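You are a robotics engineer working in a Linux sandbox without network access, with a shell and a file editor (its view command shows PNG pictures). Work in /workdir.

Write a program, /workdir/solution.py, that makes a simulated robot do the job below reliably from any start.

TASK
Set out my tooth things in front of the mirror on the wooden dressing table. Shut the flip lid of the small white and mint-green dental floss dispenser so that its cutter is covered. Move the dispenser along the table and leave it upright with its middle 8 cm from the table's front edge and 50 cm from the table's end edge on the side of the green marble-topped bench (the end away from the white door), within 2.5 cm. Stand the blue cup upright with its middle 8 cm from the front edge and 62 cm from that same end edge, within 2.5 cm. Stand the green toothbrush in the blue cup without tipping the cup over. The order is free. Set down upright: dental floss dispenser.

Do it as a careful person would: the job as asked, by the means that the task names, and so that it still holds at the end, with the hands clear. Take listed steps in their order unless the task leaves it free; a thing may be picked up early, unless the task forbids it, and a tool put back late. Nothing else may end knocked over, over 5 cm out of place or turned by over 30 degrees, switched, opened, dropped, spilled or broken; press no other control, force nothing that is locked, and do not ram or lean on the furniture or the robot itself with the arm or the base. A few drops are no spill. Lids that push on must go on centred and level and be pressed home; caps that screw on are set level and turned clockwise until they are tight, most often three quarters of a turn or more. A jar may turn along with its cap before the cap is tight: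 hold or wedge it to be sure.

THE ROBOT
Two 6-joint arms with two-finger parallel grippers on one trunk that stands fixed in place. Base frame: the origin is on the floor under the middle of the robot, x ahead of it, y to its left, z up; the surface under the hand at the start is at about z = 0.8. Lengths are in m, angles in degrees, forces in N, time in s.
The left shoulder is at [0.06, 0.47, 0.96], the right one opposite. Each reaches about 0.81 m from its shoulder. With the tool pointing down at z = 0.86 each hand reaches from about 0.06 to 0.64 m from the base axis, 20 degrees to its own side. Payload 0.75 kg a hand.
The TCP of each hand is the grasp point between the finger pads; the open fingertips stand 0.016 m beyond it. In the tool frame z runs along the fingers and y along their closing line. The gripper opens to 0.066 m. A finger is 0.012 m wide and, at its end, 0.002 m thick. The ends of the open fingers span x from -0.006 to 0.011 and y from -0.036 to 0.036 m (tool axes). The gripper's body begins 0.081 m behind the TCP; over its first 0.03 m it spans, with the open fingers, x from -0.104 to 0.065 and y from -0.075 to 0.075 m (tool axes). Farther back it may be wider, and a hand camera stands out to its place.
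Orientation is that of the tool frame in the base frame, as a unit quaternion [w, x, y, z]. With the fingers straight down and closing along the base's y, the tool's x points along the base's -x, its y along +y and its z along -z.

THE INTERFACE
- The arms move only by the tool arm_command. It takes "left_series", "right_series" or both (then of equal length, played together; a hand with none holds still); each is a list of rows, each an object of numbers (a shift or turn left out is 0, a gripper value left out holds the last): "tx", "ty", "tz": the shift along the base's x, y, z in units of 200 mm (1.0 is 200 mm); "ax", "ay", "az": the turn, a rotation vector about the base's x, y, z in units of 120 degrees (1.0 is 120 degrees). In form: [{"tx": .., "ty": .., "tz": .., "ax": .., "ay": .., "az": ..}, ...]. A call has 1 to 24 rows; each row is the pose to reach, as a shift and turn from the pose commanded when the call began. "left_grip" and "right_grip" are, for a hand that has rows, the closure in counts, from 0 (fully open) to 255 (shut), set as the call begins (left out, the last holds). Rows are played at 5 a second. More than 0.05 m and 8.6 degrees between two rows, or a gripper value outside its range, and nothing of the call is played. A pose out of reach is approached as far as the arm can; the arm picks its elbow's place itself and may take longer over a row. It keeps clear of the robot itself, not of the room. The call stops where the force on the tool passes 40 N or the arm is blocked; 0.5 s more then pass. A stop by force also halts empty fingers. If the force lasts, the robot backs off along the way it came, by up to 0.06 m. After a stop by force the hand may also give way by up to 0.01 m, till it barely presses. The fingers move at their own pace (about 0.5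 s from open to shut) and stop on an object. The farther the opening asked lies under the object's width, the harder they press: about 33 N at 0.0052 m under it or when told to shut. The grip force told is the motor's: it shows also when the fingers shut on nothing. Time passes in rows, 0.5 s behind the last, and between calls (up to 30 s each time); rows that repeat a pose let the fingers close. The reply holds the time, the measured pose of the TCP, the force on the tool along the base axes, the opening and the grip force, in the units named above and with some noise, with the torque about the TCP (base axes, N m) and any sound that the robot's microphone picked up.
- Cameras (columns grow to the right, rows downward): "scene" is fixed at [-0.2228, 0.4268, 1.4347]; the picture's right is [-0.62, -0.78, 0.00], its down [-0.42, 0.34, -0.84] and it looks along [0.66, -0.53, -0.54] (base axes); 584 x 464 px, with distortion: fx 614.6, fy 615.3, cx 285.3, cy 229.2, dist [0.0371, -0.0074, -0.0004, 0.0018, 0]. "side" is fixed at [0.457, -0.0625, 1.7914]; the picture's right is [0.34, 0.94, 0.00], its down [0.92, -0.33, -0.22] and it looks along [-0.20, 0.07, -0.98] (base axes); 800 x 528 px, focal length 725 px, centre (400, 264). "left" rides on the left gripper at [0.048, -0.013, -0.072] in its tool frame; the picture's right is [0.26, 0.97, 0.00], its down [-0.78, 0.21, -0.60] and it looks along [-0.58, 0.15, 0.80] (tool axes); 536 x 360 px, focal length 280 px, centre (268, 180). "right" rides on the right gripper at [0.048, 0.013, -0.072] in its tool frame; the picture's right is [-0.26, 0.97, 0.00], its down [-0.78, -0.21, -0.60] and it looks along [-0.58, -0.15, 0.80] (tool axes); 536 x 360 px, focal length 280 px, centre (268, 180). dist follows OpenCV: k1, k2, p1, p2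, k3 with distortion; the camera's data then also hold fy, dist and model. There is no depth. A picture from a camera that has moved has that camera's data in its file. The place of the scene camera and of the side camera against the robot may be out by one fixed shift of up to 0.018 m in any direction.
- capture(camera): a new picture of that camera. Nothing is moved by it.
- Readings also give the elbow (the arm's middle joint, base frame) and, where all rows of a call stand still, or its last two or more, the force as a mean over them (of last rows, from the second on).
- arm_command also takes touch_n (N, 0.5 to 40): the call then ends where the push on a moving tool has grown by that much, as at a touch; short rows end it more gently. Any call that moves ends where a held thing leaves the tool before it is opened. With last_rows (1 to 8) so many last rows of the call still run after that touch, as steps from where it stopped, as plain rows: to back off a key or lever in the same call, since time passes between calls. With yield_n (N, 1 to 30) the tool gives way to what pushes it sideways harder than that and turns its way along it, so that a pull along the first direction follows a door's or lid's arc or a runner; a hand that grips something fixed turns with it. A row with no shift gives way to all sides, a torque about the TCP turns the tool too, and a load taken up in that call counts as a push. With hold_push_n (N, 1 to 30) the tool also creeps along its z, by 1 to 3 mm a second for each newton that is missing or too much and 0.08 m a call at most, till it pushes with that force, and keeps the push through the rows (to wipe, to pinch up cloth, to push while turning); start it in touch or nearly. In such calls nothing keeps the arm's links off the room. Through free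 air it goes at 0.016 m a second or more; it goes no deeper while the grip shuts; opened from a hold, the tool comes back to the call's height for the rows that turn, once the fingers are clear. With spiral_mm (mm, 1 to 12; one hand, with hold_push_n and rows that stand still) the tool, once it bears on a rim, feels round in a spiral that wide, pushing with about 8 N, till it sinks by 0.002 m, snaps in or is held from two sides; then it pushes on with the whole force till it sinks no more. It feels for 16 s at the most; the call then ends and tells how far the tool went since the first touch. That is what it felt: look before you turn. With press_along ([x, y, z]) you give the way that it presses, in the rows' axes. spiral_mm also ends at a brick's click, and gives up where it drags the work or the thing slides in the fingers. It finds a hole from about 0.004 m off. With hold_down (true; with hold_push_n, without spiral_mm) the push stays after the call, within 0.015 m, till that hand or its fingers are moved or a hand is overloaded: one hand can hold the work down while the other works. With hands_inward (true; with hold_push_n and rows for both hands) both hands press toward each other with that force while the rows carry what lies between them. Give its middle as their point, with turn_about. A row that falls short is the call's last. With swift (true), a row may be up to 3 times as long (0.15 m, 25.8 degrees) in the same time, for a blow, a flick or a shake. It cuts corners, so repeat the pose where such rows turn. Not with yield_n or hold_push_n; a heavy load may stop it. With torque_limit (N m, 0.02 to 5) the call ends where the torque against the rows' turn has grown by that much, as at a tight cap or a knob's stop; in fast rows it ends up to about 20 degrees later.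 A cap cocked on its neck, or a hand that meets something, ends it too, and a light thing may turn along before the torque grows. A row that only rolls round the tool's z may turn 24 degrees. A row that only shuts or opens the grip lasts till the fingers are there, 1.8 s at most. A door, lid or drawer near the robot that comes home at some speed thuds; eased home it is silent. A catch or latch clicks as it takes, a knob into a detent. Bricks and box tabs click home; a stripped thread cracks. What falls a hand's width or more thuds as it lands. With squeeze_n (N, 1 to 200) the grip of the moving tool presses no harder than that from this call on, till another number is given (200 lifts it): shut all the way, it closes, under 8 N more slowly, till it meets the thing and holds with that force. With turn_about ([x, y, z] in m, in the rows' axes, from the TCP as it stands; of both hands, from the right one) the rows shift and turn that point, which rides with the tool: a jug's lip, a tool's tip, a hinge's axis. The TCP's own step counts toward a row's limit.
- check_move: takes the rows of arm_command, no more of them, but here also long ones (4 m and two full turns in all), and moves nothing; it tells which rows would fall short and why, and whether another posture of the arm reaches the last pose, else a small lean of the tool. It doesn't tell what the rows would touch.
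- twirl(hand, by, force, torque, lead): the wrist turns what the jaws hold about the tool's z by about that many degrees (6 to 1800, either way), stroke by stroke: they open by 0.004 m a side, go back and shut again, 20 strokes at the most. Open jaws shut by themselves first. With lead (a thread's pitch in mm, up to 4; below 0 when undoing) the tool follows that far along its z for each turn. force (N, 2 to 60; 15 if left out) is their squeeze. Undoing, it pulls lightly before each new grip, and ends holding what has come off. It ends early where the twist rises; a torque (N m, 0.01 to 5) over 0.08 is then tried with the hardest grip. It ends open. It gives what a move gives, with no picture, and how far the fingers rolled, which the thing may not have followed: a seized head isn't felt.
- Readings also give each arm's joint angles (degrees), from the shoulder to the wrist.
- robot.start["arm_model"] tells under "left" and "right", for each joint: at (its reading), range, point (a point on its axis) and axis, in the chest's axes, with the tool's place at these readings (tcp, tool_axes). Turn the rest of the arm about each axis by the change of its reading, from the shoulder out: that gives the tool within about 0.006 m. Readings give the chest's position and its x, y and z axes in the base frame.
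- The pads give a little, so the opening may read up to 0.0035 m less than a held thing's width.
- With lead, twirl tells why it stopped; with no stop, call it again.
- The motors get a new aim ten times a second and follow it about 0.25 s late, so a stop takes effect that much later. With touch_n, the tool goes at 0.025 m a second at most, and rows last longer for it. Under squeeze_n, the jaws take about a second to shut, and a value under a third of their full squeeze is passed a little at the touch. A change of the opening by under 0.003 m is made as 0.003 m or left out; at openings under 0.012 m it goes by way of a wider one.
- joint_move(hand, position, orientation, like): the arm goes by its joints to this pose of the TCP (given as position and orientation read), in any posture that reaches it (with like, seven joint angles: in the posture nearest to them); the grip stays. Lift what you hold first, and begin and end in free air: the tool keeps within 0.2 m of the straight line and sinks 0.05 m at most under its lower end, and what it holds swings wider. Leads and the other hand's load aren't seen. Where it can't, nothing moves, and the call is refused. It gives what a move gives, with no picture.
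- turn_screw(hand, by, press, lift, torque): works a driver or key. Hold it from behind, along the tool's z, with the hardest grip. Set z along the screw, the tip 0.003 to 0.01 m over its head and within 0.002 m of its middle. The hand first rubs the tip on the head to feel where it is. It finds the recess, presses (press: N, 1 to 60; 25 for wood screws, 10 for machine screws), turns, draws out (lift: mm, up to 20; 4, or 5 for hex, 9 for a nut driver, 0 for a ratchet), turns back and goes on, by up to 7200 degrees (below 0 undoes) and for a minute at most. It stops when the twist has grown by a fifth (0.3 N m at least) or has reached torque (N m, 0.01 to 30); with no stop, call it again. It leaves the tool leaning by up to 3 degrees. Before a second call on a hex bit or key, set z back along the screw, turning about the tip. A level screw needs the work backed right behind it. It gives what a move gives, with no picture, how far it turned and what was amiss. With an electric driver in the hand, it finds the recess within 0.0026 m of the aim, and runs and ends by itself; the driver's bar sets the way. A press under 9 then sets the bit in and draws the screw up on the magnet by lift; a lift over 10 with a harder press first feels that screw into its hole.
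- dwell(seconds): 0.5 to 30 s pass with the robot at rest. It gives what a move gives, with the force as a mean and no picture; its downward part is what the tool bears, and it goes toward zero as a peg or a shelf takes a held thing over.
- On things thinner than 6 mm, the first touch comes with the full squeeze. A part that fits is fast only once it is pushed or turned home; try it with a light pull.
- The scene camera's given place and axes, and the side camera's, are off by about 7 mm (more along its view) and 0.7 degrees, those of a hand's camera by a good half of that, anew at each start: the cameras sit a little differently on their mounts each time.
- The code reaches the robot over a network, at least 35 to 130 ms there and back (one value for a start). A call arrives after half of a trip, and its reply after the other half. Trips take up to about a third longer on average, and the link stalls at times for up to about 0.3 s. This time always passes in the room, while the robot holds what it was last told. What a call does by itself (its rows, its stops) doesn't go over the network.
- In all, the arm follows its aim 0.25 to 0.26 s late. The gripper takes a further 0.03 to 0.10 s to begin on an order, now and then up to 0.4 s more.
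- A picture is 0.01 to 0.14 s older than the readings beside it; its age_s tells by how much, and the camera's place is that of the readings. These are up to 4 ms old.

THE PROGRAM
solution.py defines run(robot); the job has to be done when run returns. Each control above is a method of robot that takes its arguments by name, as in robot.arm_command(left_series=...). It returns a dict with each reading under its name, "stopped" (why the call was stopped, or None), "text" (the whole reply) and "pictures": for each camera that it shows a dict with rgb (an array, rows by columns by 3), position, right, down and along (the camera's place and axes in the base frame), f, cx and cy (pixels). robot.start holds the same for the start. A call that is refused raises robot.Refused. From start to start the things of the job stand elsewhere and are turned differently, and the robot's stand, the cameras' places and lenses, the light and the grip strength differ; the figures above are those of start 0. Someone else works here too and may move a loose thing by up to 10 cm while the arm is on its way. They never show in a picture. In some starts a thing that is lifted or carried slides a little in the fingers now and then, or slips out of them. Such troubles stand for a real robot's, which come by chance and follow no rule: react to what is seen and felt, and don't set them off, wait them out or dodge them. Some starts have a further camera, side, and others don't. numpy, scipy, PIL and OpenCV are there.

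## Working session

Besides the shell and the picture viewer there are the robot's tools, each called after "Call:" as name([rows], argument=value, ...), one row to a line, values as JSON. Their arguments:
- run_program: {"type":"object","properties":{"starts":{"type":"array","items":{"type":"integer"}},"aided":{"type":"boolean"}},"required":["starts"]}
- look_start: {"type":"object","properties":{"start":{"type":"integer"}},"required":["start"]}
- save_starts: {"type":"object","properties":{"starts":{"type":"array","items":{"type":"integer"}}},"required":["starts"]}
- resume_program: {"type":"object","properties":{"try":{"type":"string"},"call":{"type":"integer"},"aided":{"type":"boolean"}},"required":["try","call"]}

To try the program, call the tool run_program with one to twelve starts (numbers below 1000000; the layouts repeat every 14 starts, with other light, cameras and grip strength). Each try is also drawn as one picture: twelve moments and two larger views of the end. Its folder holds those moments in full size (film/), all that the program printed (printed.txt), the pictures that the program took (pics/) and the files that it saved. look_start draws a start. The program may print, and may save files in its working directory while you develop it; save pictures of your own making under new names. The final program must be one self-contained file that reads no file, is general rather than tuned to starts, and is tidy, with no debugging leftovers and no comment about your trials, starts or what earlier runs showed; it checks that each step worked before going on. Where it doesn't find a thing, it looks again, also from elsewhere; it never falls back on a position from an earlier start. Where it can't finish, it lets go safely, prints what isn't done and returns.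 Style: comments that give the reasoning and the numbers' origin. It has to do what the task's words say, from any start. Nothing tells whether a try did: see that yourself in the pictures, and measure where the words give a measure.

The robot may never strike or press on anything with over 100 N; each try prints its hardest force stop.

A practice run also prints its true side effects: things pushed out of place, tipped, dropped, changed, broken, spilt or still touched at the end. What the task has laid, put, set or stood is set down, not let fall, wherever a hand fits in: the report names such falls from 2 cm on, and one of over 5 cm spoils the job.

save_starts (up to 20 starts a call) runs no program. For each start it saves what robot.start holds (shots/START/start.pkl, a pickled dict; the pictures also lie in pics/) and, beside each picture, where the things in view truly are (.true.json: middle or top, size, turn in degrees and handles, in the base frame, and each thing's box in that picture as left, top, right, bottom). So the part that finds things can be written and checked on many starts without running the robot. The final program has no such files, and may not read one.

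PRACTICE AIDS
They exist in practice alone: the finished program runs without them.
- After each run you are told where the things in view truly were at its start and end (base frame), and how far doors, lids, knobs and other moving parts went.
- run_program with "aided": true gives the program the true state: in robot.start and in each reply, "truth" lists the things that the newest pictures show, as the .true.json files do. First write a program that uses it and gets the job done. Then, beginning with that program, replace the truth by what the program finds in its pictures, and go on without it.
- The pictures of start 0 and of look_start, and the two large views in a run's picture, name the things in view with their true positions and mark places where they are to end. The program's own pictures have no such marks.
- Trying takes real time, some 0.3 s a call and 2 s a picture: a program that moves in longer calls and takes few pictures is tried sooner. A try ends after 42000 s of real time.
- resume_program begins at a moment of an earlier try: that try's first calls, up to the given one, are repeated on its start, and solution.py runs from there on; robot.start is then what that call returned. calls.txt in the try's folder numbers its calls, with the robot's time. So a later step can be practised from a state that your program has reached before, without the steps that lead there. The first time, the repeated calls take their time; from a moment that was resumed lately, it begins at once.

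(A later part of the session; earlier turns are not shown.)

```bash
cd /workdir; mkdir -p tools view; cat > tools/truth.py <<'E'
import json,pickle,glob,sys
for s in map(int,sys.argv[1:]):
    T={}
    for f in glob.glob(f'shots/{s}/pics/*.true.json'):
        for t in json.load(open(f))['things']:
            T.setdefault(t['name'],t)
    st=pickle.load(open(f'shots/{s}/start.pkl','rb'))
    print('start',s,list(st['pictures']), 'scene',st['pictures']['scene']['position'], st['pictures']['scene']['rgb'].shape, 'side', st['pictures'].get('side',{}).get('position'), st['left_position'], st['right_position'], st['chest position'])
    for n in ['dressing table','dental floss box','dental floss box lid','rinse cup','toothbrush','mirror face','hair wax jar','curling iron']:
        t=T.get(n)
        if t: print('   ',n,{k:v for k,v in t.items() if k not in('name','box','moves','shut_open')})
    print('   others',[n for n in T])
E
python3 tools/truth.py $(seq 0 19) | cut -c1-260
```

```text
start 0 ['scene', 'right', 'left', 'side'] scene [-0.2228  0.4268  1.4347] (464, 584, 3) side [ 0.457  -0.0625  1.7914] [0.2632, 0.1218, 1.0714] [0.2672, -0.1128, 1.1009] [0.0001, 0.0001, 0.9601]
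    dressing table {'top': [0.362, -0.06, 0.8], 'size': [0.5, 0.16], 'yaw': -90.0}
    dental floss box {'centre': [0.382, 0.012, 0.818], 'size': [0.04, 0.016, 0.036], 'yaw': 66.0, 'tilt': 0, 'foot_top_z': [0.8, 0.836]}
    dental floss box lid {'centre': [0.367, 0.019, 0.842], 'handles': [[0.364, 0.02, 0.85]], 'axis': [-0.41, -0.91, 0.0], 'pivot': [0.375, 0.015, 0.836], 'now': 110.0}
    rinse cup {'centre': [0.378, -0.079, 0.843], 'size': [0.07, 0.068, 0.085], 'yaw': -162.0, 'tilt': 0, 'foot_top_z': [0.8, 0.885]}
    toothbrush {'centre': [0.43, 0.141, 0.808], 'size': [0.186, 0.011, 0.016], 'yaw': 100.0, 'tilt': 0, 'foot_top_z': [0.8, 0.816]}
    mirror face {'centre': [0.623, 0.1, 1.035], 'handles': [[0.622, 0.1, 1.135]], 'axis': [0.0, 1.0, 0.0], 'pivot': [0.622, 0.1, 1.035], 'now': 0.0}
    hair wax jar {'centre': [0.4, 0.382, 0.823], 'size': [0.062, 0.062, 0.046], 'yaw': -91.0, 'tilt': 0, 'foot_top_z': [0.8, 0.846]}
    curling iron {'centre': [0.513, -0.23, 0.821], 'size': [0.283, 0.056, 0.042], 'yaw': 0.0, 'tilt': 0, 'foot_top_z': [0.8, 0.842]}
   others ['dental floss box lid', 'dental floss box', 'dressing table', 'rinse cup', 'toothbrush', 'curling iron switch', 'mirror face', 'hair wax jar lid', 'curling iron', 'hair wax jar', 'nail polish bottle cap', 'lighted mirror dial', 'curling iron clamp',
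start 1 ['scene', 'right', 'left', 'side'] scene [0.268  0.6867 1.8581] (464, 584, 3) side [ 0.6042 -0.1744  1.7583] [0.2875, 0.0401, 1.0695] [0.2855, -0.2104, 1.143] [-0.0002, -0.0, 0.96]
    dressing table {'top': [0.362, -0.16, 0.8], 'size': [0.5, 0.16], 'yaw': -90.0}
    dental floss box {'centre': [0.382, -0.2, 0.818], 'size': [0.04, 0.016, 0.036], 'yaw': 93.0, 'tilt': 0, 'foot_top_z': [0.8, 0.836]}
    dental floss box lid {'centre': [0.366, -0.201, 0.842], 'handles': [[0.363, -0.201, 0.85]], 'axis': [0.05, -1.0, 0.0], 'pivot': [0.374, -0.2, 0.836], 'now': 110.0}
    rinse cup {'centre': [0.408, -0.092, 0.843], 'size': [0.07, 0.068, 0.085], 'yaw': -164.0, 'tilt': 0, 'foot_top_z': [0.8, 0.885]}
    toothbrush {'centre': [0.435, 0.087, 0.808], 'size': [0.186, 0.011, 0.016], 'yaw': -80.0, 'tilt': 0, 'foot_top_z': [0.8, 0.816]}
    mirror face {'centre': [0.623, 0.0, 1.035], 'handles': [[0.622, 0.0, 1.135]], 'axis': [0.0, 1.0, 0.0], 'pivot': [0.622, 0.0, 1.035], 'now': 0.0}
    hair wax jar {'centre': [0.4, 0.282, 0.823], 'size': [0.062, 0.062, 0.046], 'yaw': -91.0, 'tilt': 0, 'foot_top_z': [0.8, 0.846]}
    curling iron {'centre': [0.513, -0.33, 0.821], 'size': [0.283, 0.056, 0.042], 'yaw': 0.0, 'tilt': 0, 'foot_top_z': [0.8, 0.842]}
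   others ['dental floss box lid', 'dental floss box', 'dressing table', 'rinse cup', 'toothbrush', 'mirror face', 'curling iron switch', 'hair wax jar lid', 'hair wax jar', 'lighted mirror dial', 'nail polish bottle cap', 'curling iron', 'heated roller set sw
start 2 ['scene', 'right', 'left', 'side'] scene [0.5529 0.3816 1.6147] (464, 584, 3) side [ 0.6887 -0.2598  2.0556] [0.2659, 0.1167, 1.0716] [0.2687, -0.1076, 1.0715] [0.0, 0.0001, 0.96]
    dressing table {'top': [0.362, -0.06, 0.8], 'size': [0.5, 0.16], 'yaw': -90.0}
    dental floss box {'centre': [0.36, 0.001, 0.818], 'size': [0.04, 0.016, 0.036], 'yaw': 149.0, 'tilt': 0, 'foot_top_z': [0.8, 0.836]}
    dental floss box lid {'centre': [0.352, -0.013, 0.842], 'handles': [[0.35, -0.016, 0.85]], 'axis': [0.86, -0.51, 0.0], 'pivot': [0.356, -0.006, 0.836], 'now': 110.0}
    rinse cup {'centre': [0.408, -0.091, 0.843], 'size': [0.07, 0.068, 0.085], 'yaw': 111.0, 'tilt': 0, 'foot_top_z': [0.8, 0.885]}
    toothbrush {'centre': [0.443, 0.114, 0.808], 'size': [0.186, 0.011, 0.016], 'yaw': 92.0, 'tilt': 0, 'foot_top_z': [0.8, 0.816]}
    mirror face {'centre': [0.623, 0.1, 1.035], 'handles': [[0.622, 0.1, 1.135]], 'axis': [0.0, 1.0, 0.0], 'pivot': [0.622, 0.1, 1.035], 'now': 0.0}
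    hair wax jar {'centre': [0.4, 0.382, 0.823], 'size': [0.062, 0.062, 0.046], 'yaw': -91.0, 'tilt': 0, 'foot_top_z': [0.8, 0.846]}
    curling iron {'centre': [0.513, -0.23, 0.821], 'size': [0.283, 0.056, 0.042], 'yaw': 0.0, 'tilt': 0, 'foot_top_z': [0.8, 0.842]}
   others ['dental floss box lid', 'dental floss box', 'dressing table', 'rinse cup', 'toothbrush', 'curling iron switch', 'curling iron', 'mirror face', 'hair wax jar lid', 'nail polish bottle cap', 'curling iron clamp', 'hair wax jar', 'nail polish bottle', 
start 3 ['scene', 'right', 'left', 'side'] scene [0.6782 0.3066 1.5451] (464, 584, 3) side [0.4848 0.1676 2.0898] [0.2808, 0.0738, 1.0703] [0.3147, -0.1623, 1.0714] [0.0, 0.0001, 0.96]
    dressing table {'top': [0.362, -0.11, 0.8], 'size': [0.5, 0.16], 'yaw': -90.0}
    dental floss box {'centre': [0.339, -0.037, 0.818], 'size': [0.04, 0.016, 0.036], 'yaw': -106.0, 'tilt': 0, 'foot_top_z': [0.8, 0.836]}
    dental floss box lid {'centre': [0.355, -0.041, 0.842], 'handles': [[0.358, -0.042, 0.85]], 'axis': [0.27, 0.96, 0.0], 'pivot': [0.347, -0.039, 0.836], 'now': 110.0}
    rinse cup {'centre': [0.334, -0.15, 0.843], 'size': [0.07, 0.068, 0.085], 'yaw': 16.0, 'tilt': 0, 'foot_top_z': [0.8, 0.885]}
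    toothbrush {'centre': [0.399, 0.064, 0.808], 'size': [0.186, 0.011, 0.016], 'yaw': -3.0, 'tilt': 0, 'foot_top_z': [0.8, 0.816]}
    mirror face {'centre': [0.623, 0.05, 1.035], 'handles': [[0.622, 0.05, 1.135]], 'axis': [0.0, 1.0, 0.0], 'pivot': [0.622, 0.05, 1.035], 'now': 0.0}
    curling iron {'centre': [0.513, -0.28, 0.821], 'size': [0.283, 0.056, 0.042], 'yaw': 0.0, 'tilt': 0, 'foot_top_z': [0.8, 0.842]}
   others ['dental floss box lid', 'dental floss box', 'dressing table', 'rinse cup', 'toothbrush', 'curling iron switch', 'curling iron', 'nail polish bottle cap', 'curling iron clamp', 'mirror face', 'nail polish bottle', 'hair wax jar lid']
start 4 ['scene', 'right', 'left', 'side'] scene [ 0.2537 -0.7627  1.4528] (464, 584, 3) side [ 0.7201 -0.0764  2.0926] [0.2701, 0.1068, 1.105] [0.2755, -0.0919, 1.0712] [0.0, -0.0002, 0.9599]
    dressing table {'top': [0.362, -0.11, 0.8], 'size': [0.5, 0.16], 'yaw': -90.0}
    dental floss box {'centre': [0.4, -0.027, 0.818], 'size': [0.04, 0.016, 0.036], 'yaw': 105.0, 'tilt': 0, 'foot_top_z': [0.8, 0.836]}
    dental floss box lid {'centre': [0.384, -0.031, 0.842], 'handles': [[0.381, -0.032, 0.85]], 'axis': [0.26, -0.96, 0.0], 'pivot': [0.392, -0.029, 0.836], 'now': 110.0}
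    rinse cup {'centre': [0.316, -0.075, 0.843], 'size': [0.07, 0.068, 0.085], 'yaw': -58.0, 'tilt': 0, 'foot_top_z': [0.8, 0.885]}
    toothbrush {'centre': [0.434, 0.138, 0.808], 'size': [0.186, 0.011, 0.016], 'yaw': -101.0, 'tilt': 0, 'foot_top_z': [0.8, 0.816]}
    mirror face {'centre': [0.623, 0.05, 1.035], 'handles': [[0.622, 0.05, 1.135]], 'axis': [0.0, 1.0, 0.0], 'pivot': [0.622, 0.05, 1.035], 'now': 0.0}
    hair wax jar {'centre': [0.4, 0.332, 0.823], 'size': [0.062, 0.062, 0.046], 'yaw': -91.0, 'tilt': 0, 'foot_top_z': [0.8, 0.846]}
    curling iron {'centre': [0.513, -0.28, 0.821], 'size': [0.283, 0.056, 0.042], 'yaw': 0.0, 'tilt': 0, 'foot_top_z': [0.8, 0.842]}
   others ['dental floss box lid', 'dental floss box', 'dressing table', 'rinse cup', 'toothbrush', 'curling iron switch', 'mirror face', 'nail polish bottle cap', 'hair wax jar lid', 'curling iron', 'hair wax jar', 'nail polish bottle']
start 5 ['scene', 'right', 'left', 'side'] scene [0.5732 0.5164 1.5053] (464, 584, 3) side [ 0.353  -0.0026  1.8179] [0.2861, 0.047, 1.0698] [0.3182, -0.1561, 1.0717] [0.0, -0.0002, 0.96]
    dressing table {'top': [0.362, -0.11, 0.8], 'size': [0.5, 0.16], 'yaw': -90.0}
    dental floss box {'centre': [0.357, -0.105, 0.818], 'size': [0.04, 0.016, 0.036], 'yaw': -124.0, 'tilt': 0, 'foot_top_z': [0.8, 0.836]}
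    dental floss box lid {'centre': [0.371, -0.114, 0.842], 'handles': [[0.373, -0.116, 0.85]], 'axis': [0.56, 0.83, 0.0], 'pivot': [0.364, -0.109, 0.836], 'now': 110.0}
    rinse cup {'centre': [0.44, -0.148, 0.843], 'size': [0.07, 0.068, 0.085], 'yaw': -110.0, 'tilt': 0, 'foot_top_z': [0.8, 0.885]}
    toothbrush {'centre': [0.438, 0.137, 0.808], 'size': [0.186, 0.011, 0.016], 'yaw': -85.0, 'tilt': 0, 'foot_top_z': [0.8, 0.816]}
    mirror face {'centre': [0.623, 0.05, 1.035], 'handles': [[0.622, 0.05, 1.135]], 'axis': [0.0, 1.0, 0.0], 'pivot': [0.622, 0.05, 1.035], 'now': 0.0}
    curling iron {'centre': [0.513, -0.28, 0.821], 'size': [0.283, 0.056, 0.042], 'yaw': 0.0, 'tilt': 0, 'foot_top_z': [0.8, 0.842]}
   others ['dental floss box lid', 'dental floss box', 'dressing table', 'rinse cup', 'toothbrush', 'curling iron switch', 'curling iron', 'nail polish bottle cap', 'mirror face', 'curling iron clamp', 'nail polish bottle', 'hair wax jar lid']
start 6 ['scene', 'right', 'left', 'side'] scene [0.6696 0.4393 1.438 ] (464, 584, 3) side [ 0.414  -0.2036  1.799 ] [0.2834, 0.0633, 1.0698] [0.3497, -0.2303, 1.0716] [-0.0, 0.0, 0.9599]
    dressing table {'top': [0.362, -0.16, 0.8], 'size': [0.5, 0.16], 'yaw': -90.0}
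    dental floss box {'centre': [0.352, -0.053, 0.818], 'size': [0.04, 0.016, 0.036], 'yaw': 159.0, 'tilt': 0, 'foot_top_z': [0.8, 0.836]}
    dental floss box lid {'centre': [0.346, -0.068, 0.842], 'handles': [[0.345, -0.071, 0.85]], 'axis': [0.93, -0.37, 0.0], 'pivot': [0.349, -0.06, 0.836], 'now': 110.0}
    rinse cup {'centre': [0.448, -0.204, 0.843], 'size': [0.07, 0.068, 0.085], 'yaw': -125.0, 'tilt': 0, 'foot_top_z': [0.8, 0.885]}
    toothbrush {'centre': [0.436, 0.061, 0.808], 'size': [0.186, 0.011, 0.016], 'yaw': 96.0, 'tilt': 0, 'foot_top_z': [0.8, 0.816]}
    mirror face {'centre': [0.623, 0.0, 1.035], 'handles': [[0.622, 0.0, 1.135]], 'axis': [0.0, 1.0, 0.0], 'pivot': [0.622, 0.0, 1.035], 'now': 0.0}
    curling iron {'centre': [0.513, -0.33, 0.821], 'size': [0.283, 0.056, 0.042], 'yaw': 0.0, 'tilt': 0, 'foot_top_z': [0.8, 0.842]}
   others ['dental floss box lid', 'dental floss box', 'dressing table', 'rinse cup', 'toothbrush', 'curling iron switch', 'curling iron', 'nail polish bottle cap', 'curling iron clamp', 'hair wax jar lid', 'nail polish bottle', 'mirror face']
start 7 ['scene', 'right', 'left', 'side'] scene [ 0.724  -0.0205  1.6445] (464, 584, 3) side [ 0.4116 -0.3951  2.1098] [0.285, 0.0548, 1.0702] [0.3725, -0.3012, 1.0717] [-0.0001, 0.0001, 0.96]
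    dressing table {'top': [0.362, -0.16, 0.8], 'size': [0.5, 0.16], 'yaw': -90.0}
    dental floss box {'centre': [0.287, -0.164, 0.818], 'size': [0.04, 0.016, 0.036], 'yaw': -56.0, 'tilt': 0, 'foot_top_z': [0.8, 0.836]}
    dental floss box lid {'centre': [0.301, -0.155, 0.842], 'handles': [[0.303, -0.153, 0.85]], 'axis': [-0.56, 0.83, 0.0], 'pivot': [0.294, -0.159, 0.836], 'now': 110.0}
    rinse cup {'centre': [0.422, -0.044, 0.843], 'size': [0.07, 0.068, 0.085], 'yaw': -1.0, 'tilt': 0, 'foot_top_z': [0.8, 0.885]}
    toothbrush {'centre': [0.441, 0.02, 0.808], 'size': [0.186, 0.011, 0.016], 'yaw': -180.0, 'tilt': 0, 'foot_top_z': [0.8, 0.816]}
    mirror face {'centre': [0.623, 0.0, 1.035], 'handles': [[0.622, 0.0, 1.135]], 'axis': [0.0, 1.0, 0.0], 'pivot': [0.622, 0.0, 1.035], 'now': 0.0}
    curling iron {'centre': [0.513, -0.33, 0.821], 'size': [0.283, 0.056, 0.042], 'yaw': 0.0, 'tilt': 0, 'foot_top_z': [0.8, 0.842]}
   others ['dental floss box lid', 'dental floss box', 'dressing table', 'rinse cup', 'toothbrush', 'curling iron switch', 'curling iron', 'curling iron clamp', 'nail polish bottle cap', 'curling iron cord', 'hair wax jar lid', 'nail polish bottle', 'mirror fa
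start 8 ['scene', 'right', 'left', 'side'] scene [0.574  0.436  1.5213] (464, 584, 3) side [ 0.6471 -0.1999  2.1096] [0.283, 0.0636, 1.0704] [0.3075, -0.1765, 1.0919] [-0.0, -0.0002, 0.9601]
    dressing table {'top': [0.362, -0.16, 0.8], 'size': [0.5, 0.16], 'yaw': -90.0}
    dental floss box {'centre': [0.384, -0.06, 0.818], 'size': [0.04, 0.016, 0.036], 'yaw': 131.0, 'tilt': 0, 'foot_top_z': [0.8, 0.836]}
    dental floss box lid {'centre': [0.371, -0.071, 0.842], 'handles': [[0.369, -0.073, 0.85]], 'axis': [0.65, -0.76, 0.0], 'pivot': [0.378, -0.065, 0.836], 'now': 110.0}
    rinse cup {'centre': [0.397, -0.18, 0.843], 'size': [0.07, 0.068, 0.085], 'yaw': 27.0, 'tilt': 0, 'foot_top_z': [0.8, 0.885]}
    toothbrush {'centre': [0.451, 0.071, 0.808], 'size': [0.186, 0.011, 0.016], 'yaw': 91.0, 'tilt': 0, 'foot_top_z': [0.8, 0.816]}
    mirror face {'centre': [0.623, 0.0, 1.035], 'handles': [[0.622, 0.0, 1.135]], 'axis': [0.0, 1.0, 0.0], 'pivot': [0.622, 0.0, 1.035], 'now': 0.0}
    hair wax jar {'centre': [0.4, 0.282, 0.823], 'size': [0.062, 0.062, 0.046], 'yaw': -91.0, 'tilt': 0, 'foot_top_z': [0.8, 0.846]}
    curling iron {'centre': [0.513, -0.33, 0.821], 'size': [0.283, 0.056, 0.042], 'yaw': 0.0, 'tilt': 0, 'foot_top_z': [0.8, 0.842]}
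   others ['dental floss box lid', 'dental floss box', 'dressing table', 'rinse cup', 'toothbrush', 'curling iron switch', 'hair wax jar lid', 'hair wax jar', 'mirror face', 'nail polish bottle cap', 'curling iron', 'curling iron clamp', 'nail polish bottle']
start 9 ['scene', 'right', 'left', 'side'] scene [0.4363 0.5925 1.4042] (464, 584, 3) side [0.4684 0.033  1.7597] [0.2767, 0.0867, 1.0708] [0.2618, -0.1248, 1.0713] [0.0, 0.0001, 0.96]
    dressing table {'top': [0.362, -0.06, 0.8], 'size': [0.5, 0.16], 'yaw': -90.0}
    dental floss box {'centre': [0.38, -0.105, 0.818], 'size': [0.04, 0.016, 0.036], 'yaw': -154.0, 'tilt': 0, 'foot_top_z': [0.8, 0.836]}
    dental floss box lid {'centre': [0.387, -0.12, 0.842], 'handles': [[0.389, -0.122, 0.85]], 'axis': [0.9, 0.44, 0.0], 'pivot': [0.384, -0.112, 0.836], 'now': 110.0}
    rinse cup {'centre': [0.431, 0.034, 0.843], 'size': [0.07, 0.068, 0.085], 'yaw': -23.0, 'tilt': 0, 'foot_top_z': [0.8, 0.885]}
    toothbrush {'centre': [0.441, 0.12, 0.808], 'size': [0.186, 0.011, 0.016], 'yaw': -180.0, 'tilt': 0, 'foot_top_z': [0.8, 0.816]}
    mirror face {'centre': [0.623, 0.1, 1.035], 'handles': [[0.622, 0.1, 1.135]], 'axis': [0.0, 1.0, 0.0], 'pivot': [0.622, 0.1, 1.035], 'now': 0.0}
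    curling iron {'centre': [0.513, -0.23, 0.821], 'size': [0.283, 0.056, 0.042], 'yaw': 0.0, 'tilt': 0, 'foot_top_z': [0.8, 0.842]}
   others ['dental floss box lid', 'dental floss box', 'dressing table', 'rinse cup', 'toothbrush', 'curling iron switch', 'mirror face', 'curling iron', 'curling iron clamp', 'nail polish bottle cap', 'lighted mirror dial', 'hair wax jar lid', 'nail polish bo
start 10 ['scene', 'right', 'left', 'side'] scene [0.7552 0.346  1.5277] (464, 584, 3) side [ 0.48   -0.2047  1.7776] [0.281, 0.0736, 1.0938] [0.2625, -0.1234, 1.092] [0.0, -0.0001, 0.9601]
    dressing table {'top': [0.412, -0.06, 0.8], 'size': [0.5, 0.16], 'yaw': -90.0}
    dental floss box {'centre': [0.344, -0.082, 0.818], 'size': [0.04, 0.016, 0.036], 'yaw': 58.0, 'tilt': 0, 'foot_top_z': [0.8, 0.836]}
    dental floss box lid {'centre': [0.33, -0.073, 0.842], 'handles': [[0.328, -0.072, 0.85]], 'axis': [-0.53, -0.85, 0.0], 'pivot': [0.337, -0.078, 0.836], 'now': 110.0}
    rinse cup {'centre': [0.474, -0.078, 0.843], 'size': [0.07, 0.068, 0.085], 'yaw': 0.0, 'tilt': 0, 'foot_top_z': [0.8, 0.885]}
    toothbrush {'centre': [0.453, 0.088, 0.808], 'size': [0.186, 0.011, 0.016], 'yaw': 89.0, 'tilt': 0, 'foot_top_z': [0.8, 0.816]}
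    mirror face {'centre': [0.673, 0.1, 1.035], 'handles': [[0.672, 0.1, 1.135]], 'axis': [0.0, 1.0, 0.0], 'pivot': [0.672, 0.1, 1.035], 'now': 0.0}
    hair wax jar {'centre': [0.45, 0.382, 0.823], 'size': [0.062, 0.062, 0.046], 'yaw': -91.0, 'tilt': 0, 'foot_top_z': [0.8, 0.846]}
    curling iron {'centre': [0.563, -0.23, 0.821], 'size': [0.283, 0.056, 0.042], 'yaw': 0.0, 'tilt': 0, 'foot_top_z': [0.8, 0.842]}
   others ['dental floss box lid', 'dental floss box', 'dressing table', 'rinse cup', 'toothbrush', 'curling iron switch', 'mirror face', 'curling iron', 'curling iron clamp', 'hair wax jar lid', 'nail polish bottle cap', 'lighted mirror dial', 'hair wax jar']
start 11 ['scene', 'right', 'left', 'side'] scene [ 0.7444 -0.2725  1.659 ] (464, 584, 3) side [ 0.0758 -0.1719  1.8078] [0.2836, 0.0599, 1.0702] [0.373, -0.2521, 1.0718] [0.0001, 0.0, 0.96]
    dressing table {'top': [0.362, -0.16, 0.8], 'size': [0.5, 0.16], 'yaw': -90.0}
    dental floss box {'centre': [0.317, -0.07, 0.818], 'size': [0.04, 0.016, 0.036], 'yaw': 93.0, 'tilt': 0, 'foot_top_z': [0.8, 0.836]}
    dental floss box lid {'centre': [0.301, -0.071, 0.842], 'handles': [[0.298, -0.071, 0.85]], 'axis': [0.05, -1.0, 0.0], 'pivot': [0.309, -0.07, 0.836], 'now': 110.0}
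    rinse cup {'centre': [0.431, -0.189, 0.843], 'size': [0.07, 0.068, 0.085], 'yaw': 5.0, 'tilt': 0, 'foot_top_z': [0.8, 0.885]}
    toothbrush {'centre': [0.436, 0.083, 0.808], 'size': [0.186, 0.011, 0.016], 'yaw': -112.0, 'tilt': 0, 'foot_top_z': [0.8, 0.816]}
    curling iron {'centre': [0.513, -0.33, 0.821], 'size': [0.283, 0.056, 0.042], 'yaw': 0.0, 'tilt': 0, 'foot_top_z': [0.8, 0.842]}
   others ['dental floss box lid', 'dental floss box', 'dressing table', 'rinse cup', 'toothbrush', 'curling iron switch', 'curling iron', 'curling iron clamp', 'nail polish bottle cap', 'nail polish bottle', 'hair wax jar lid', 'curling iron cord']
start 12 ['scene', 'right', 'left', 'side'] scene [0.7107 0.3614 1.481 ] (464, 584, 3) side [ 0.5764 -0.155   2.1143] [0.2874, 0.0439, 1.0699] [0.3546, -0.2232, 1.072] [0.0001, -0.0001, 0.9598]
    dressing table {'top': [0.362, -0.11, 0.8], 'size': [0.5, 0.16], 'yaw': -90.0}
    dental floss box {'centre': [0.303, -0.091, 0.818], 'size': [0.04, 0.016, 0.036], 'yaw': 136.0, 'tilt': 0, 'foot_top_z': [0.8, 0.836]}
    dental floss box lid {'centre': [0.291, -0.103, 0.842], 'handles': [[0.29, -0.105, 0.85]], 'axis': [0.72, -0.7, 0.0], 'pivot': [0.297, -0.097, 0.836], 'now': 110.0}
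    rinse cup {'centre': [0.426, -0.14, 0.843], 'size': [0.07, 0.068, 0.085], 'yaw': 1.0, 'tilt': 0, 'foot_top_z': [0.8, 0.885]}
    toothbrush {'centre': [0.381, 0.058, 0.808], 'size': [0.186, 0.011, 0.016], 'yaw': -170.0, 'tilt': 0, 'foot_top_z': [0.8, 0.816]}
    mirror face {'centre': [0.623, 0.05, 1.035], 'handles': [[0.622, 0.05, 1.135]], 'axis': [0.0, 1.0, 0.0], 'pivot': [0.622, 0.05, 1.035], 'now': 0.0}
    curling iron {'centre': [0.513, -0.28, 0.821], 'size': [0.283, 0.056, 0.042], 'yaw': 0.0, 'tilt': 0, 'foot_top_z': [0.8, 0.842]}
   others ['dental floss box lid', 'dental floss box', 'dressing table', 'rinse cup', 'toothbrush', 'curling iron switch', 'curling iron', 'curling iron clamp', 'nail polish bottle cap', 'mirror face', 'curling iron cord', 'nail polish bottle']
start 13 ['scene', 'right', 'left', 'side'] scene [0.5205 0.7607 1.7591] (464, 584, 3) side [ 0.5869 -0.137   1.7711] [0.284, 0.0596, 1.0703] [0.3541, -0.2221, 1.0713] [-0.0, 0.0002, 0.96]
    dressing table {'top': [0.362, -0.16, 0.8], 'size': [0.5, 0.16], 'yaw': -90.0}
    dental floss box {'centre': [0.313, -0.126, 0.818], 'size': [0.04, 0.016, 0.036], 'yaw': 95.0, 'tilt': 0, 'foot_top_z': [0.8, 0.836]}
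    dental floss box lid {'centre': [0.297, -0.127, 0.842], 'handles': [[0.294, -0.128, 0.85]], 'axis': [0.09, -1.0, 0.0], 'pivot': [0.305, -0.127, 0.836], 'now': 110.0}
    rinse cup {'centre': [0.39, -0.112, 0.843], 'size': [0.07, 0.068, 0.085], 'yaw': -177.0, 'tilt': 0, 'foot_top_z': [0.8, 0.885]}
    toothbrush {'centre': [0.438, 0.098, 0.808], 'size': [0.186, 0.011, 0.016], 'yaw': -111.0, 'tilt': 0, 'foot_top_z': [0.8, 0.816]}
    mirror face {'centre': [0.623, 0.0, 1.035], 'handles': [[0.622, 0.0, 1.135]], 'axis': [0.0, 1.0, 0.0], 'pivot': [0.622, 0.0, 1.035], 'now': 0.0}
    curling iron {'centre': [0.513, -0.33, 0.821], 'size': [0.283, 0.056, 0.042], 'yaw': 0.0, 'tilt': 0, 'foot_top_z': [0.8, 0.842]}
   others ['dental floss box lid', 'dental floss box', 'dressing table', 'rinse cup', 'toothbrush', 'curling iron switch', 'curling iron', 'nail polish bottle cap', 'curling iron clamp', 'nail polish bottle', 'hair wax jar lid', 'mirror face']
start 14 ['scene', 'right', 'left', 'side'] scene [0.7131 0.5002 1.9309] (464, 584, 3) side [0.3013 0.0778 2.1563] [0.267, 0.1129, 1.0712] [0.273, -0.0983, 1.0712] [0.0001, -0.0001, 0.9599]
    dressing table {'top': [0.362, -0.06, 0.8], 'size': [0.5, 0.16], 'yaw': -90.0}
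    dental floss box {'centre': [0.382, 0.012, 0.818], 'size': [0.04, 0.016, 0.036], 'yaw': 66.0, 'tilt': 0, 'foot_top_z': [0.8, 0.836]}
    dental floss box lid {'centre': [0.367, 0.019, 0.842], 'handles': [[0.364, 0.02, 0.85]], 'axis': [-0.41, -0.91, 0.0], 'pivot': [0.375, 0.015, 0.836], 'now': 110.0}
    rinse cup {'centre': [0.378, -0.079, 0.843], 'size': [0.07, 0.068, 0.085], 'yaw': -162.0, 'tilt': 0, 'foot_top_z': [0.8, 0.885]}
    toothbrush {'centre': [0.43, 0.141, 0.808], 'size': [0.186, 0.011, 0.016], 'yaw': 100.0, 'tilt': 0, 'foot_top_z': [0.8, 0.816]}
    mirror face {'centre': [0.623, 0.1, 1.035], 'handles': [[0.622, 0.1, 1.135]], 'axis': [0.0, 1.0, 0.0], 'pivot': [0.622, 0.1, 1.035], 'now': 0.0}
    hair wax jar {'centre': [0.4, 0.382, 0.823], 'size': [0.062, 0.062, 0.046], 'yaw': -91.0, 'tilt': 0, 'foot_top_z': [0.8, 0.846]}
    curling iron {'centre': [0.513, -0.23, 0.821], 'size': [0.283, 0.056, 0.042], 'yaw': 0.0, 'tilt': 0, 'foot_top_z': [0.8, 0.842]}
   others ['dental floss box lid', 'dental floss box', 'dressing table', 'rinse cup', 'toothbrush', 'curling iron switch', 'mirror face', 'curling iron', 'nail polish bottle cap', 'hair wax jar lid', 'curling iron clamp', 'hair wax jar', 'nail polish bottle', 
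start 15 ['scene', 'right', 'left', 'side'] scene [-0.3399 -0.4556  1.4167] (464, 584, 3) side [0.6455 0.1174 2.0942] [0.2892, 0.0267, 1.0698] [0.306, -0.2857, 1.1468] [-0.0001, 0.0001, 0.9602]
    dressing table {'top': [0.362, -0.16, 0.8], 'size': [0.5, 0.16], 'yaw': -90.0}
    dental floss box {'centre': [0.382, -0.2, 0.818], 'size': [0.04, 0.016, 0.036], 'yaw': 93.0, 'tilt': 0, 'foot_top_z': [0.8, 0.836]}
    dental floss box lid {'centre': [0.366, -0.201, 0.842], 'handles': [[0.363, -0.201, 0.85]], 'axis': [0.05, -1.0, 0.0], 'pivot': [0.374, -0.2, 0.836], 'now': 110.0}
    rinse cup {'centre': [0.408, -0.092, 0.843], 'size': [0.07, 0.068, 0.085], 'yaw': -164.0, 'tilt': 0, 'foot_top_z': [0.8, 0.885]}
    toothbrush {'centre': [0.435, 0.087, 0.808], 'size': [0.186, 0.011, 0.016], 'yaw': -80.0, 'tilt': 0, 'foot_top_z': [0.8, 0.816]}
    mirror face {'centre': [0.623, 0.0, 1.035], 'handles': [[0.622, 0.0, 1.135]], 'axis': [0.0, 1.0, 0.0], 'pivot': [0.622, 0.0, 1.035], 'now': 0.0}
    hair wax jar {'centre': [0.4, 0.282, 0.823], 'size': [0.062, 0.062, 0.046], 'yaw': -91.0, 'tilt': 0, 'foot_top_z': [0.8, 0.846]}
    curling iron {'centre': [0.513, -0.33, 0.821], 'size': [0.283, 0.056, 0.042], 'yaw': 0.0, 'tilt': 0, 'foot_top_z': [0.8, 0.842]}
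   others ['dental floss box lid', 'dental floss box', 'dressing table', 'rinse cup', 'toothbrush', 'curling iron switch', 'mirror face', 'hair wax jar lid', 'hair wax jar', 'curling iron', 'lighted mirror dial', 'curling iron clamp', 'nail polish bottle cap',
start 16 ['scene', 'right', 'left', 'side'] scene [0.7716 0.4126 1.9301] (464, 584, 3) side [ 0.6842 -0.1825  2.0698] [0.3137, 0.1658, 1.0721] [0.2695, -0.1061, 1.0716] [0.0002, 0.0001, 0.96]
    dressing table {'top': [0.362, -0.06, 0.8], 'size': [0.5, 0.16], 'yaw': -90.0}
    dental floss box {'centre': [0.36, 0.001, 0.818], 'size': [0.04, 0.016, 0.036], 'yaw': 149.0, 'tilt': 0, 'foot_top_z': [0.8, 0.836]}
    dental floss box lid {'centre': [0.352, -0.013, 0.842], 'handles': [[0.35, -0.016, 0.85]], 'axis': [0.86, -0.51, 0.0], 'pivot': [0.356, -0.006, 0.836], 'now': 110.0}
    rinse cup {'centre': [0.408, -0.091, 0.843], 'size': [0.07, 0.068, 0.085], 'yaw': 111.0, 'tilt': 0, 'foot_top_z': [0.8, 0.885]}
    toothbrush {'centre': [0.443, 0.114, 0.808], 'size': [0.186, 0.011, 0.016], 'yaw': 92.0, 'tilt': 0, 'foot_top_z': [0.8, 0.816]}
    mirror face {'centre': [0.623, 0.1, 1.035], 'handles': [[0.622, 0.1, 1.135]], 'axis': [0.0, 1.0, 0.0], 'pivot': [0.622, 0.1, 1.035], 'now': 0.0}
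    hair wax jar {'centre': [0.4, 0.382, 0.823], 'size': [0.062, 0.062, 0.046], 'yaw': -91.0, 'tilt': 0, 'foot_top_z': [0.8, 0.846]}
    curling iron {'centre': [0.513, -0.23, 0.821], 'size': [0.283, 0.056, 0.042], 'yaw': 0.0, 'tilt': 0, 'foot_top_z': [0.8, 0.842]}
   others ['dental floss box lid', 'dental floss box', 'dressing table', 'rinse cup', 'toothbrush', 'curling iron switch', 'mirror face', 'hair wax jar lid', 'hair wax jar', 'curling iron', 'lighted mirror dial', 'nail polish bottle cap', 'curling iron clamp',
start 17 ['scene', 'right', 'left', 'side'] scene [ 0.5825 -0.6153  1.5303] (464, 584, 3) side [0.545  0.2581 2.0494] [0.2776, 0.0849, 1.0916] [0.3052, -0.1801, 1.1327] [-0.0001, 0.0002, 0.9599]
    dressing table {'top': [0.362, -0.11, 0.8], 'size': [0.5, 0.16], 'yaw': -90.0}
    dental floss box {'centre': [0.339, -0.037, 0.818], 'size': [0.04, 0.016, 0.036], 'yaw': -106.0, 'tilt': 0, 'foot_top_z': [0.8, 0.836]}
    dental floss box lid {'centre': [0.355, -0.041, 0.842], 'handles': [[0.358, -0.042, 0.85]], 'axis': [0.27, 0.96, 0.0], 'pivot': [0.347, -0.039, 0.836], 'now': 110.0}
    rinse cup {'centre': [0.334, -0.15, 0.843], 'size': [0.07, 0.068, 0.085], 'yaw': 16.0, 'tilt': 0, 'foot_top_z': [0.8, 0.885]}
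    toothbrush {'centre': [0.399, 0.064, 0.808], 'size': [0.186, 0.011, 0.016], 'yaw': -3.0, 'tilt': 0, 'foot_top_z': [0.8, 0.816]}
    mirror face {'centre': [0.623, 0.05, 1.035], 'handles': [[0.622, 0.05, 1.135]], 'axis': [0.0, 1.0, 0.0], 'pivot': [0.622, 0.05, 1.035], 'now': 0.0}
    hair wax jar {'centre': [0.4, 0.332, 0.823], 'size': [0.062, 0.062, 0.046], 'yaw': -91.0, 'tilt': 0, 'foot_top_z': [0.8, 0.846]}
    curling iron {'centre': [0.513, -0.28, 0.821], 'size': [0.283, 0.056, 0.042], 'yaw': 0.0, 'tilt': 0, 'foot_top_z': [0.8, 0.842]}
   others ['dental floss box lid', 'dental floss box', 'dressing table', 'rinse cup', 'toothbrush', 'curling iron switch', 'mirror face', 'hair wax jar lid', 'curling iron', 'hair wax jar', 'nail polish bottle cap', 'curling iron clamp', 'lighted mirror dial',
start 18 ['scene', 'right', 'left', 'side'] scene [-0.2521  0.4405  1.4144] (464, 584, 3) side [0.5188 0.002  1.7918] [0.265, 0.1183, 1.0709] [0.2663, -0.115, 1.0717] [0.0, 0.0001, 0.9601]
    dressing table {'top': [0.362, -0.11, 0.8], 'size': [0.5, 0.16], 'yaw': -90.0}
    dental floss box {'centre': [0.4, -0.027, 0.818], 'size': [0.04, 0.016, 0.036], 'yaw': 105.0, 'tilt': 0, 'foot_top_z': [0.8, 0.836]}
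    dental floss box lid {'centre': [0.384, -0.031, 0.842], 'handles': [[0.381, -0.032, 0.85]], 'axis': [0.26, -0.96, 0.0], 'pivot': [0.392, -0.029, 0.836], 'now': 110.0}
    rinse cup {'centre': [0.316, -0.075, 0.843], 'size': [0.07, 0.068, 0.085], 'yaw': -58.0, 'tilt': 0, 'foot_top_z': [0.8, 0.885]}
    toothbrush {'centre': [0.434, 0.138, 0.808], 'size': [0.186, 0.011, 0.016], 'yaw': -101.0, 'tilt': 0, 'foot_top_z': [0.8, 0.816]}
    mirror face {'centre': [0.623, 0.05, 1.035], 'handles': [[0.622, 0.05, 1.135]], 'axis': [0.0, 1.0, 0.0], 'pivot': [0.622, 0.05, 1.035], 'now': 0.0}
    hair wax jar {'centre': [0.4, 0.332, 0.823], 'size': [0.062, 0.062, 0.046], 'yaw': -91.0, 'tilt': 0, 'foot_top_z': [0.8, 0.846]}
    curling iron {'centre': [0.513, -0.28, 0.821], 'size': [0.283, 0.056, 0.042], 'yaw': 0.0, 'tilt': 0, 'foot_top_z': [0.8, 0.842]}
   others ['dental floss box lid', 'dental floss box', 'dressing table', 'rinse cup', 'toothbrush', 'curling iron switch', 'hair wax jar lid', 'hair wax jar', 'mirror face', 'curling iron', 'nail polish bottle cap', 'curling iron clamp', 'nail polish bottle']
start 19 ['scene', 'right', 'left', 'side'] scene [0.5039 0.5919 1.4413] (464, 584, 3) side [0.3171 0.1521 1.7928] [0.2805, 0.0748, 1.0704] [0.261, -0.1271, 1.1076] [0.0, 0.0, 0.9599]
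    dressing table {'top': [0.362, -0.11, 0.8], 'size': [0.5, 0.16], 'yaw': -90.0}
    dental floss box {'centre': [0.357, -0.105, 0.818], 'size': [0.04, 0.016, 0.036], 'yaw': -124.0, 'tilt': 0, 'foot_top_z': [0.8, 0.836]}
    dental floss box lid {'centre': [0.371, -0.114, 0.842], 'handles': [[0.373, -0.116, 0.85]], 'axis': [0.56, 0.83, 0.0], 'pivot': [0.364, -0.109, 0.836], 'now': 110.0}
    rinse cup {'centre': [0.44, -0.148, 0.843], 'size': [0.07, 0.068, 0.085], 'yaw': -110.0, 'tilt': 0, 'foot_top_z': [0.8, 0.885]}
    toothbrush {'centre': [0.438, 0.137, 0.808], 'size': [0.186, 0.011, 0.016], 'yaw': -85.0, 'tilt': 0, 'foot_top_z': [0.8, 0.816]}
    mirror face {'centre': [0.623, 0.05, 1.035], 'handles': [[0.622, 0.05, 1.135]], 'axis': [0.0, 1.0, 0.0], 'pivot': [0.622, 0.05, 1.035], 'now': 0.0}
    hair wax jar {'centre': [0.4, 0.332, 0.823], 'size': [0.062, 0.062, 0.046], 'yaw': -91.0, 'tilt': 0, 'foot_top_z': [0.8, 0.846]}
    curling iron {'centre': [0.513, -0.28, 0.821], 'size': [0.283, 0.056, 0.042], 'yaw': 0.0, 'tilt': 0, 'foot_top_z': [0.8, 0.842]}
   others ['dental floss box lid', 'dental floss box', 'dressing table', 'rinse cup', 'toothbrush', 'curling iron switch', 'mirror face', 'hair wax jar lid', 'hair wax jar', 'lighted mirror dial', 'curling iron', 'nail polish bottle cap', 'curling iron clamp',
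```

```bash
cd /workdir; cat > tools/mont.py <<'E'
import sys,cv2,numpy as np
def mont(files,out,cols,w=None,label=True):
    ims=[]
    for f in files:
        im=cv2.imread(f) if isinstance(f,str) else f
        if im is None: continue
        if w: im=cv2.resize(im,(w,int(im.shape[0]*w/im.shape[1])),interpolation=cv2.INTER_AREA if w<im.shape[1] else cv2.INTER_CUBIC)
        if label and isinstance(f,str): cv2.putText(im,f[-34:],(3,12),0,0.42,(0,255,255),1)
        ims.append(im)
    H=max(i.shape[0] for i in ims);W=max(i.shape[1] for i in ims)
    rows=(len(ims)+cols-1)//cols
    o=np.zeros((rows*H,cols*W,3),np.uint8)
    for k,i in enumerate(ims):
        r,c=divmod(k,cols);o[r*H:r*H+i.shape[0],c*W:c*W+i.shape[1]]=i
    cv2.imwrite(out,o)
if __name__=='__main__':
    mont(sys.argv[4:],sys.argv[1],int(sys.argv[2]),int(sys.argv[3]))
E
python3 tools/mont.py view/a.png 3 600 shots/{0,1,2,3,4,5,6,7,8}/pics/000_scene.png; python3 tools/mont.py view/b.png 3 600 shots/{9,10,11,12,13,14,15,16,17}/pics/000_scene.png
```

```text
(no output)
```

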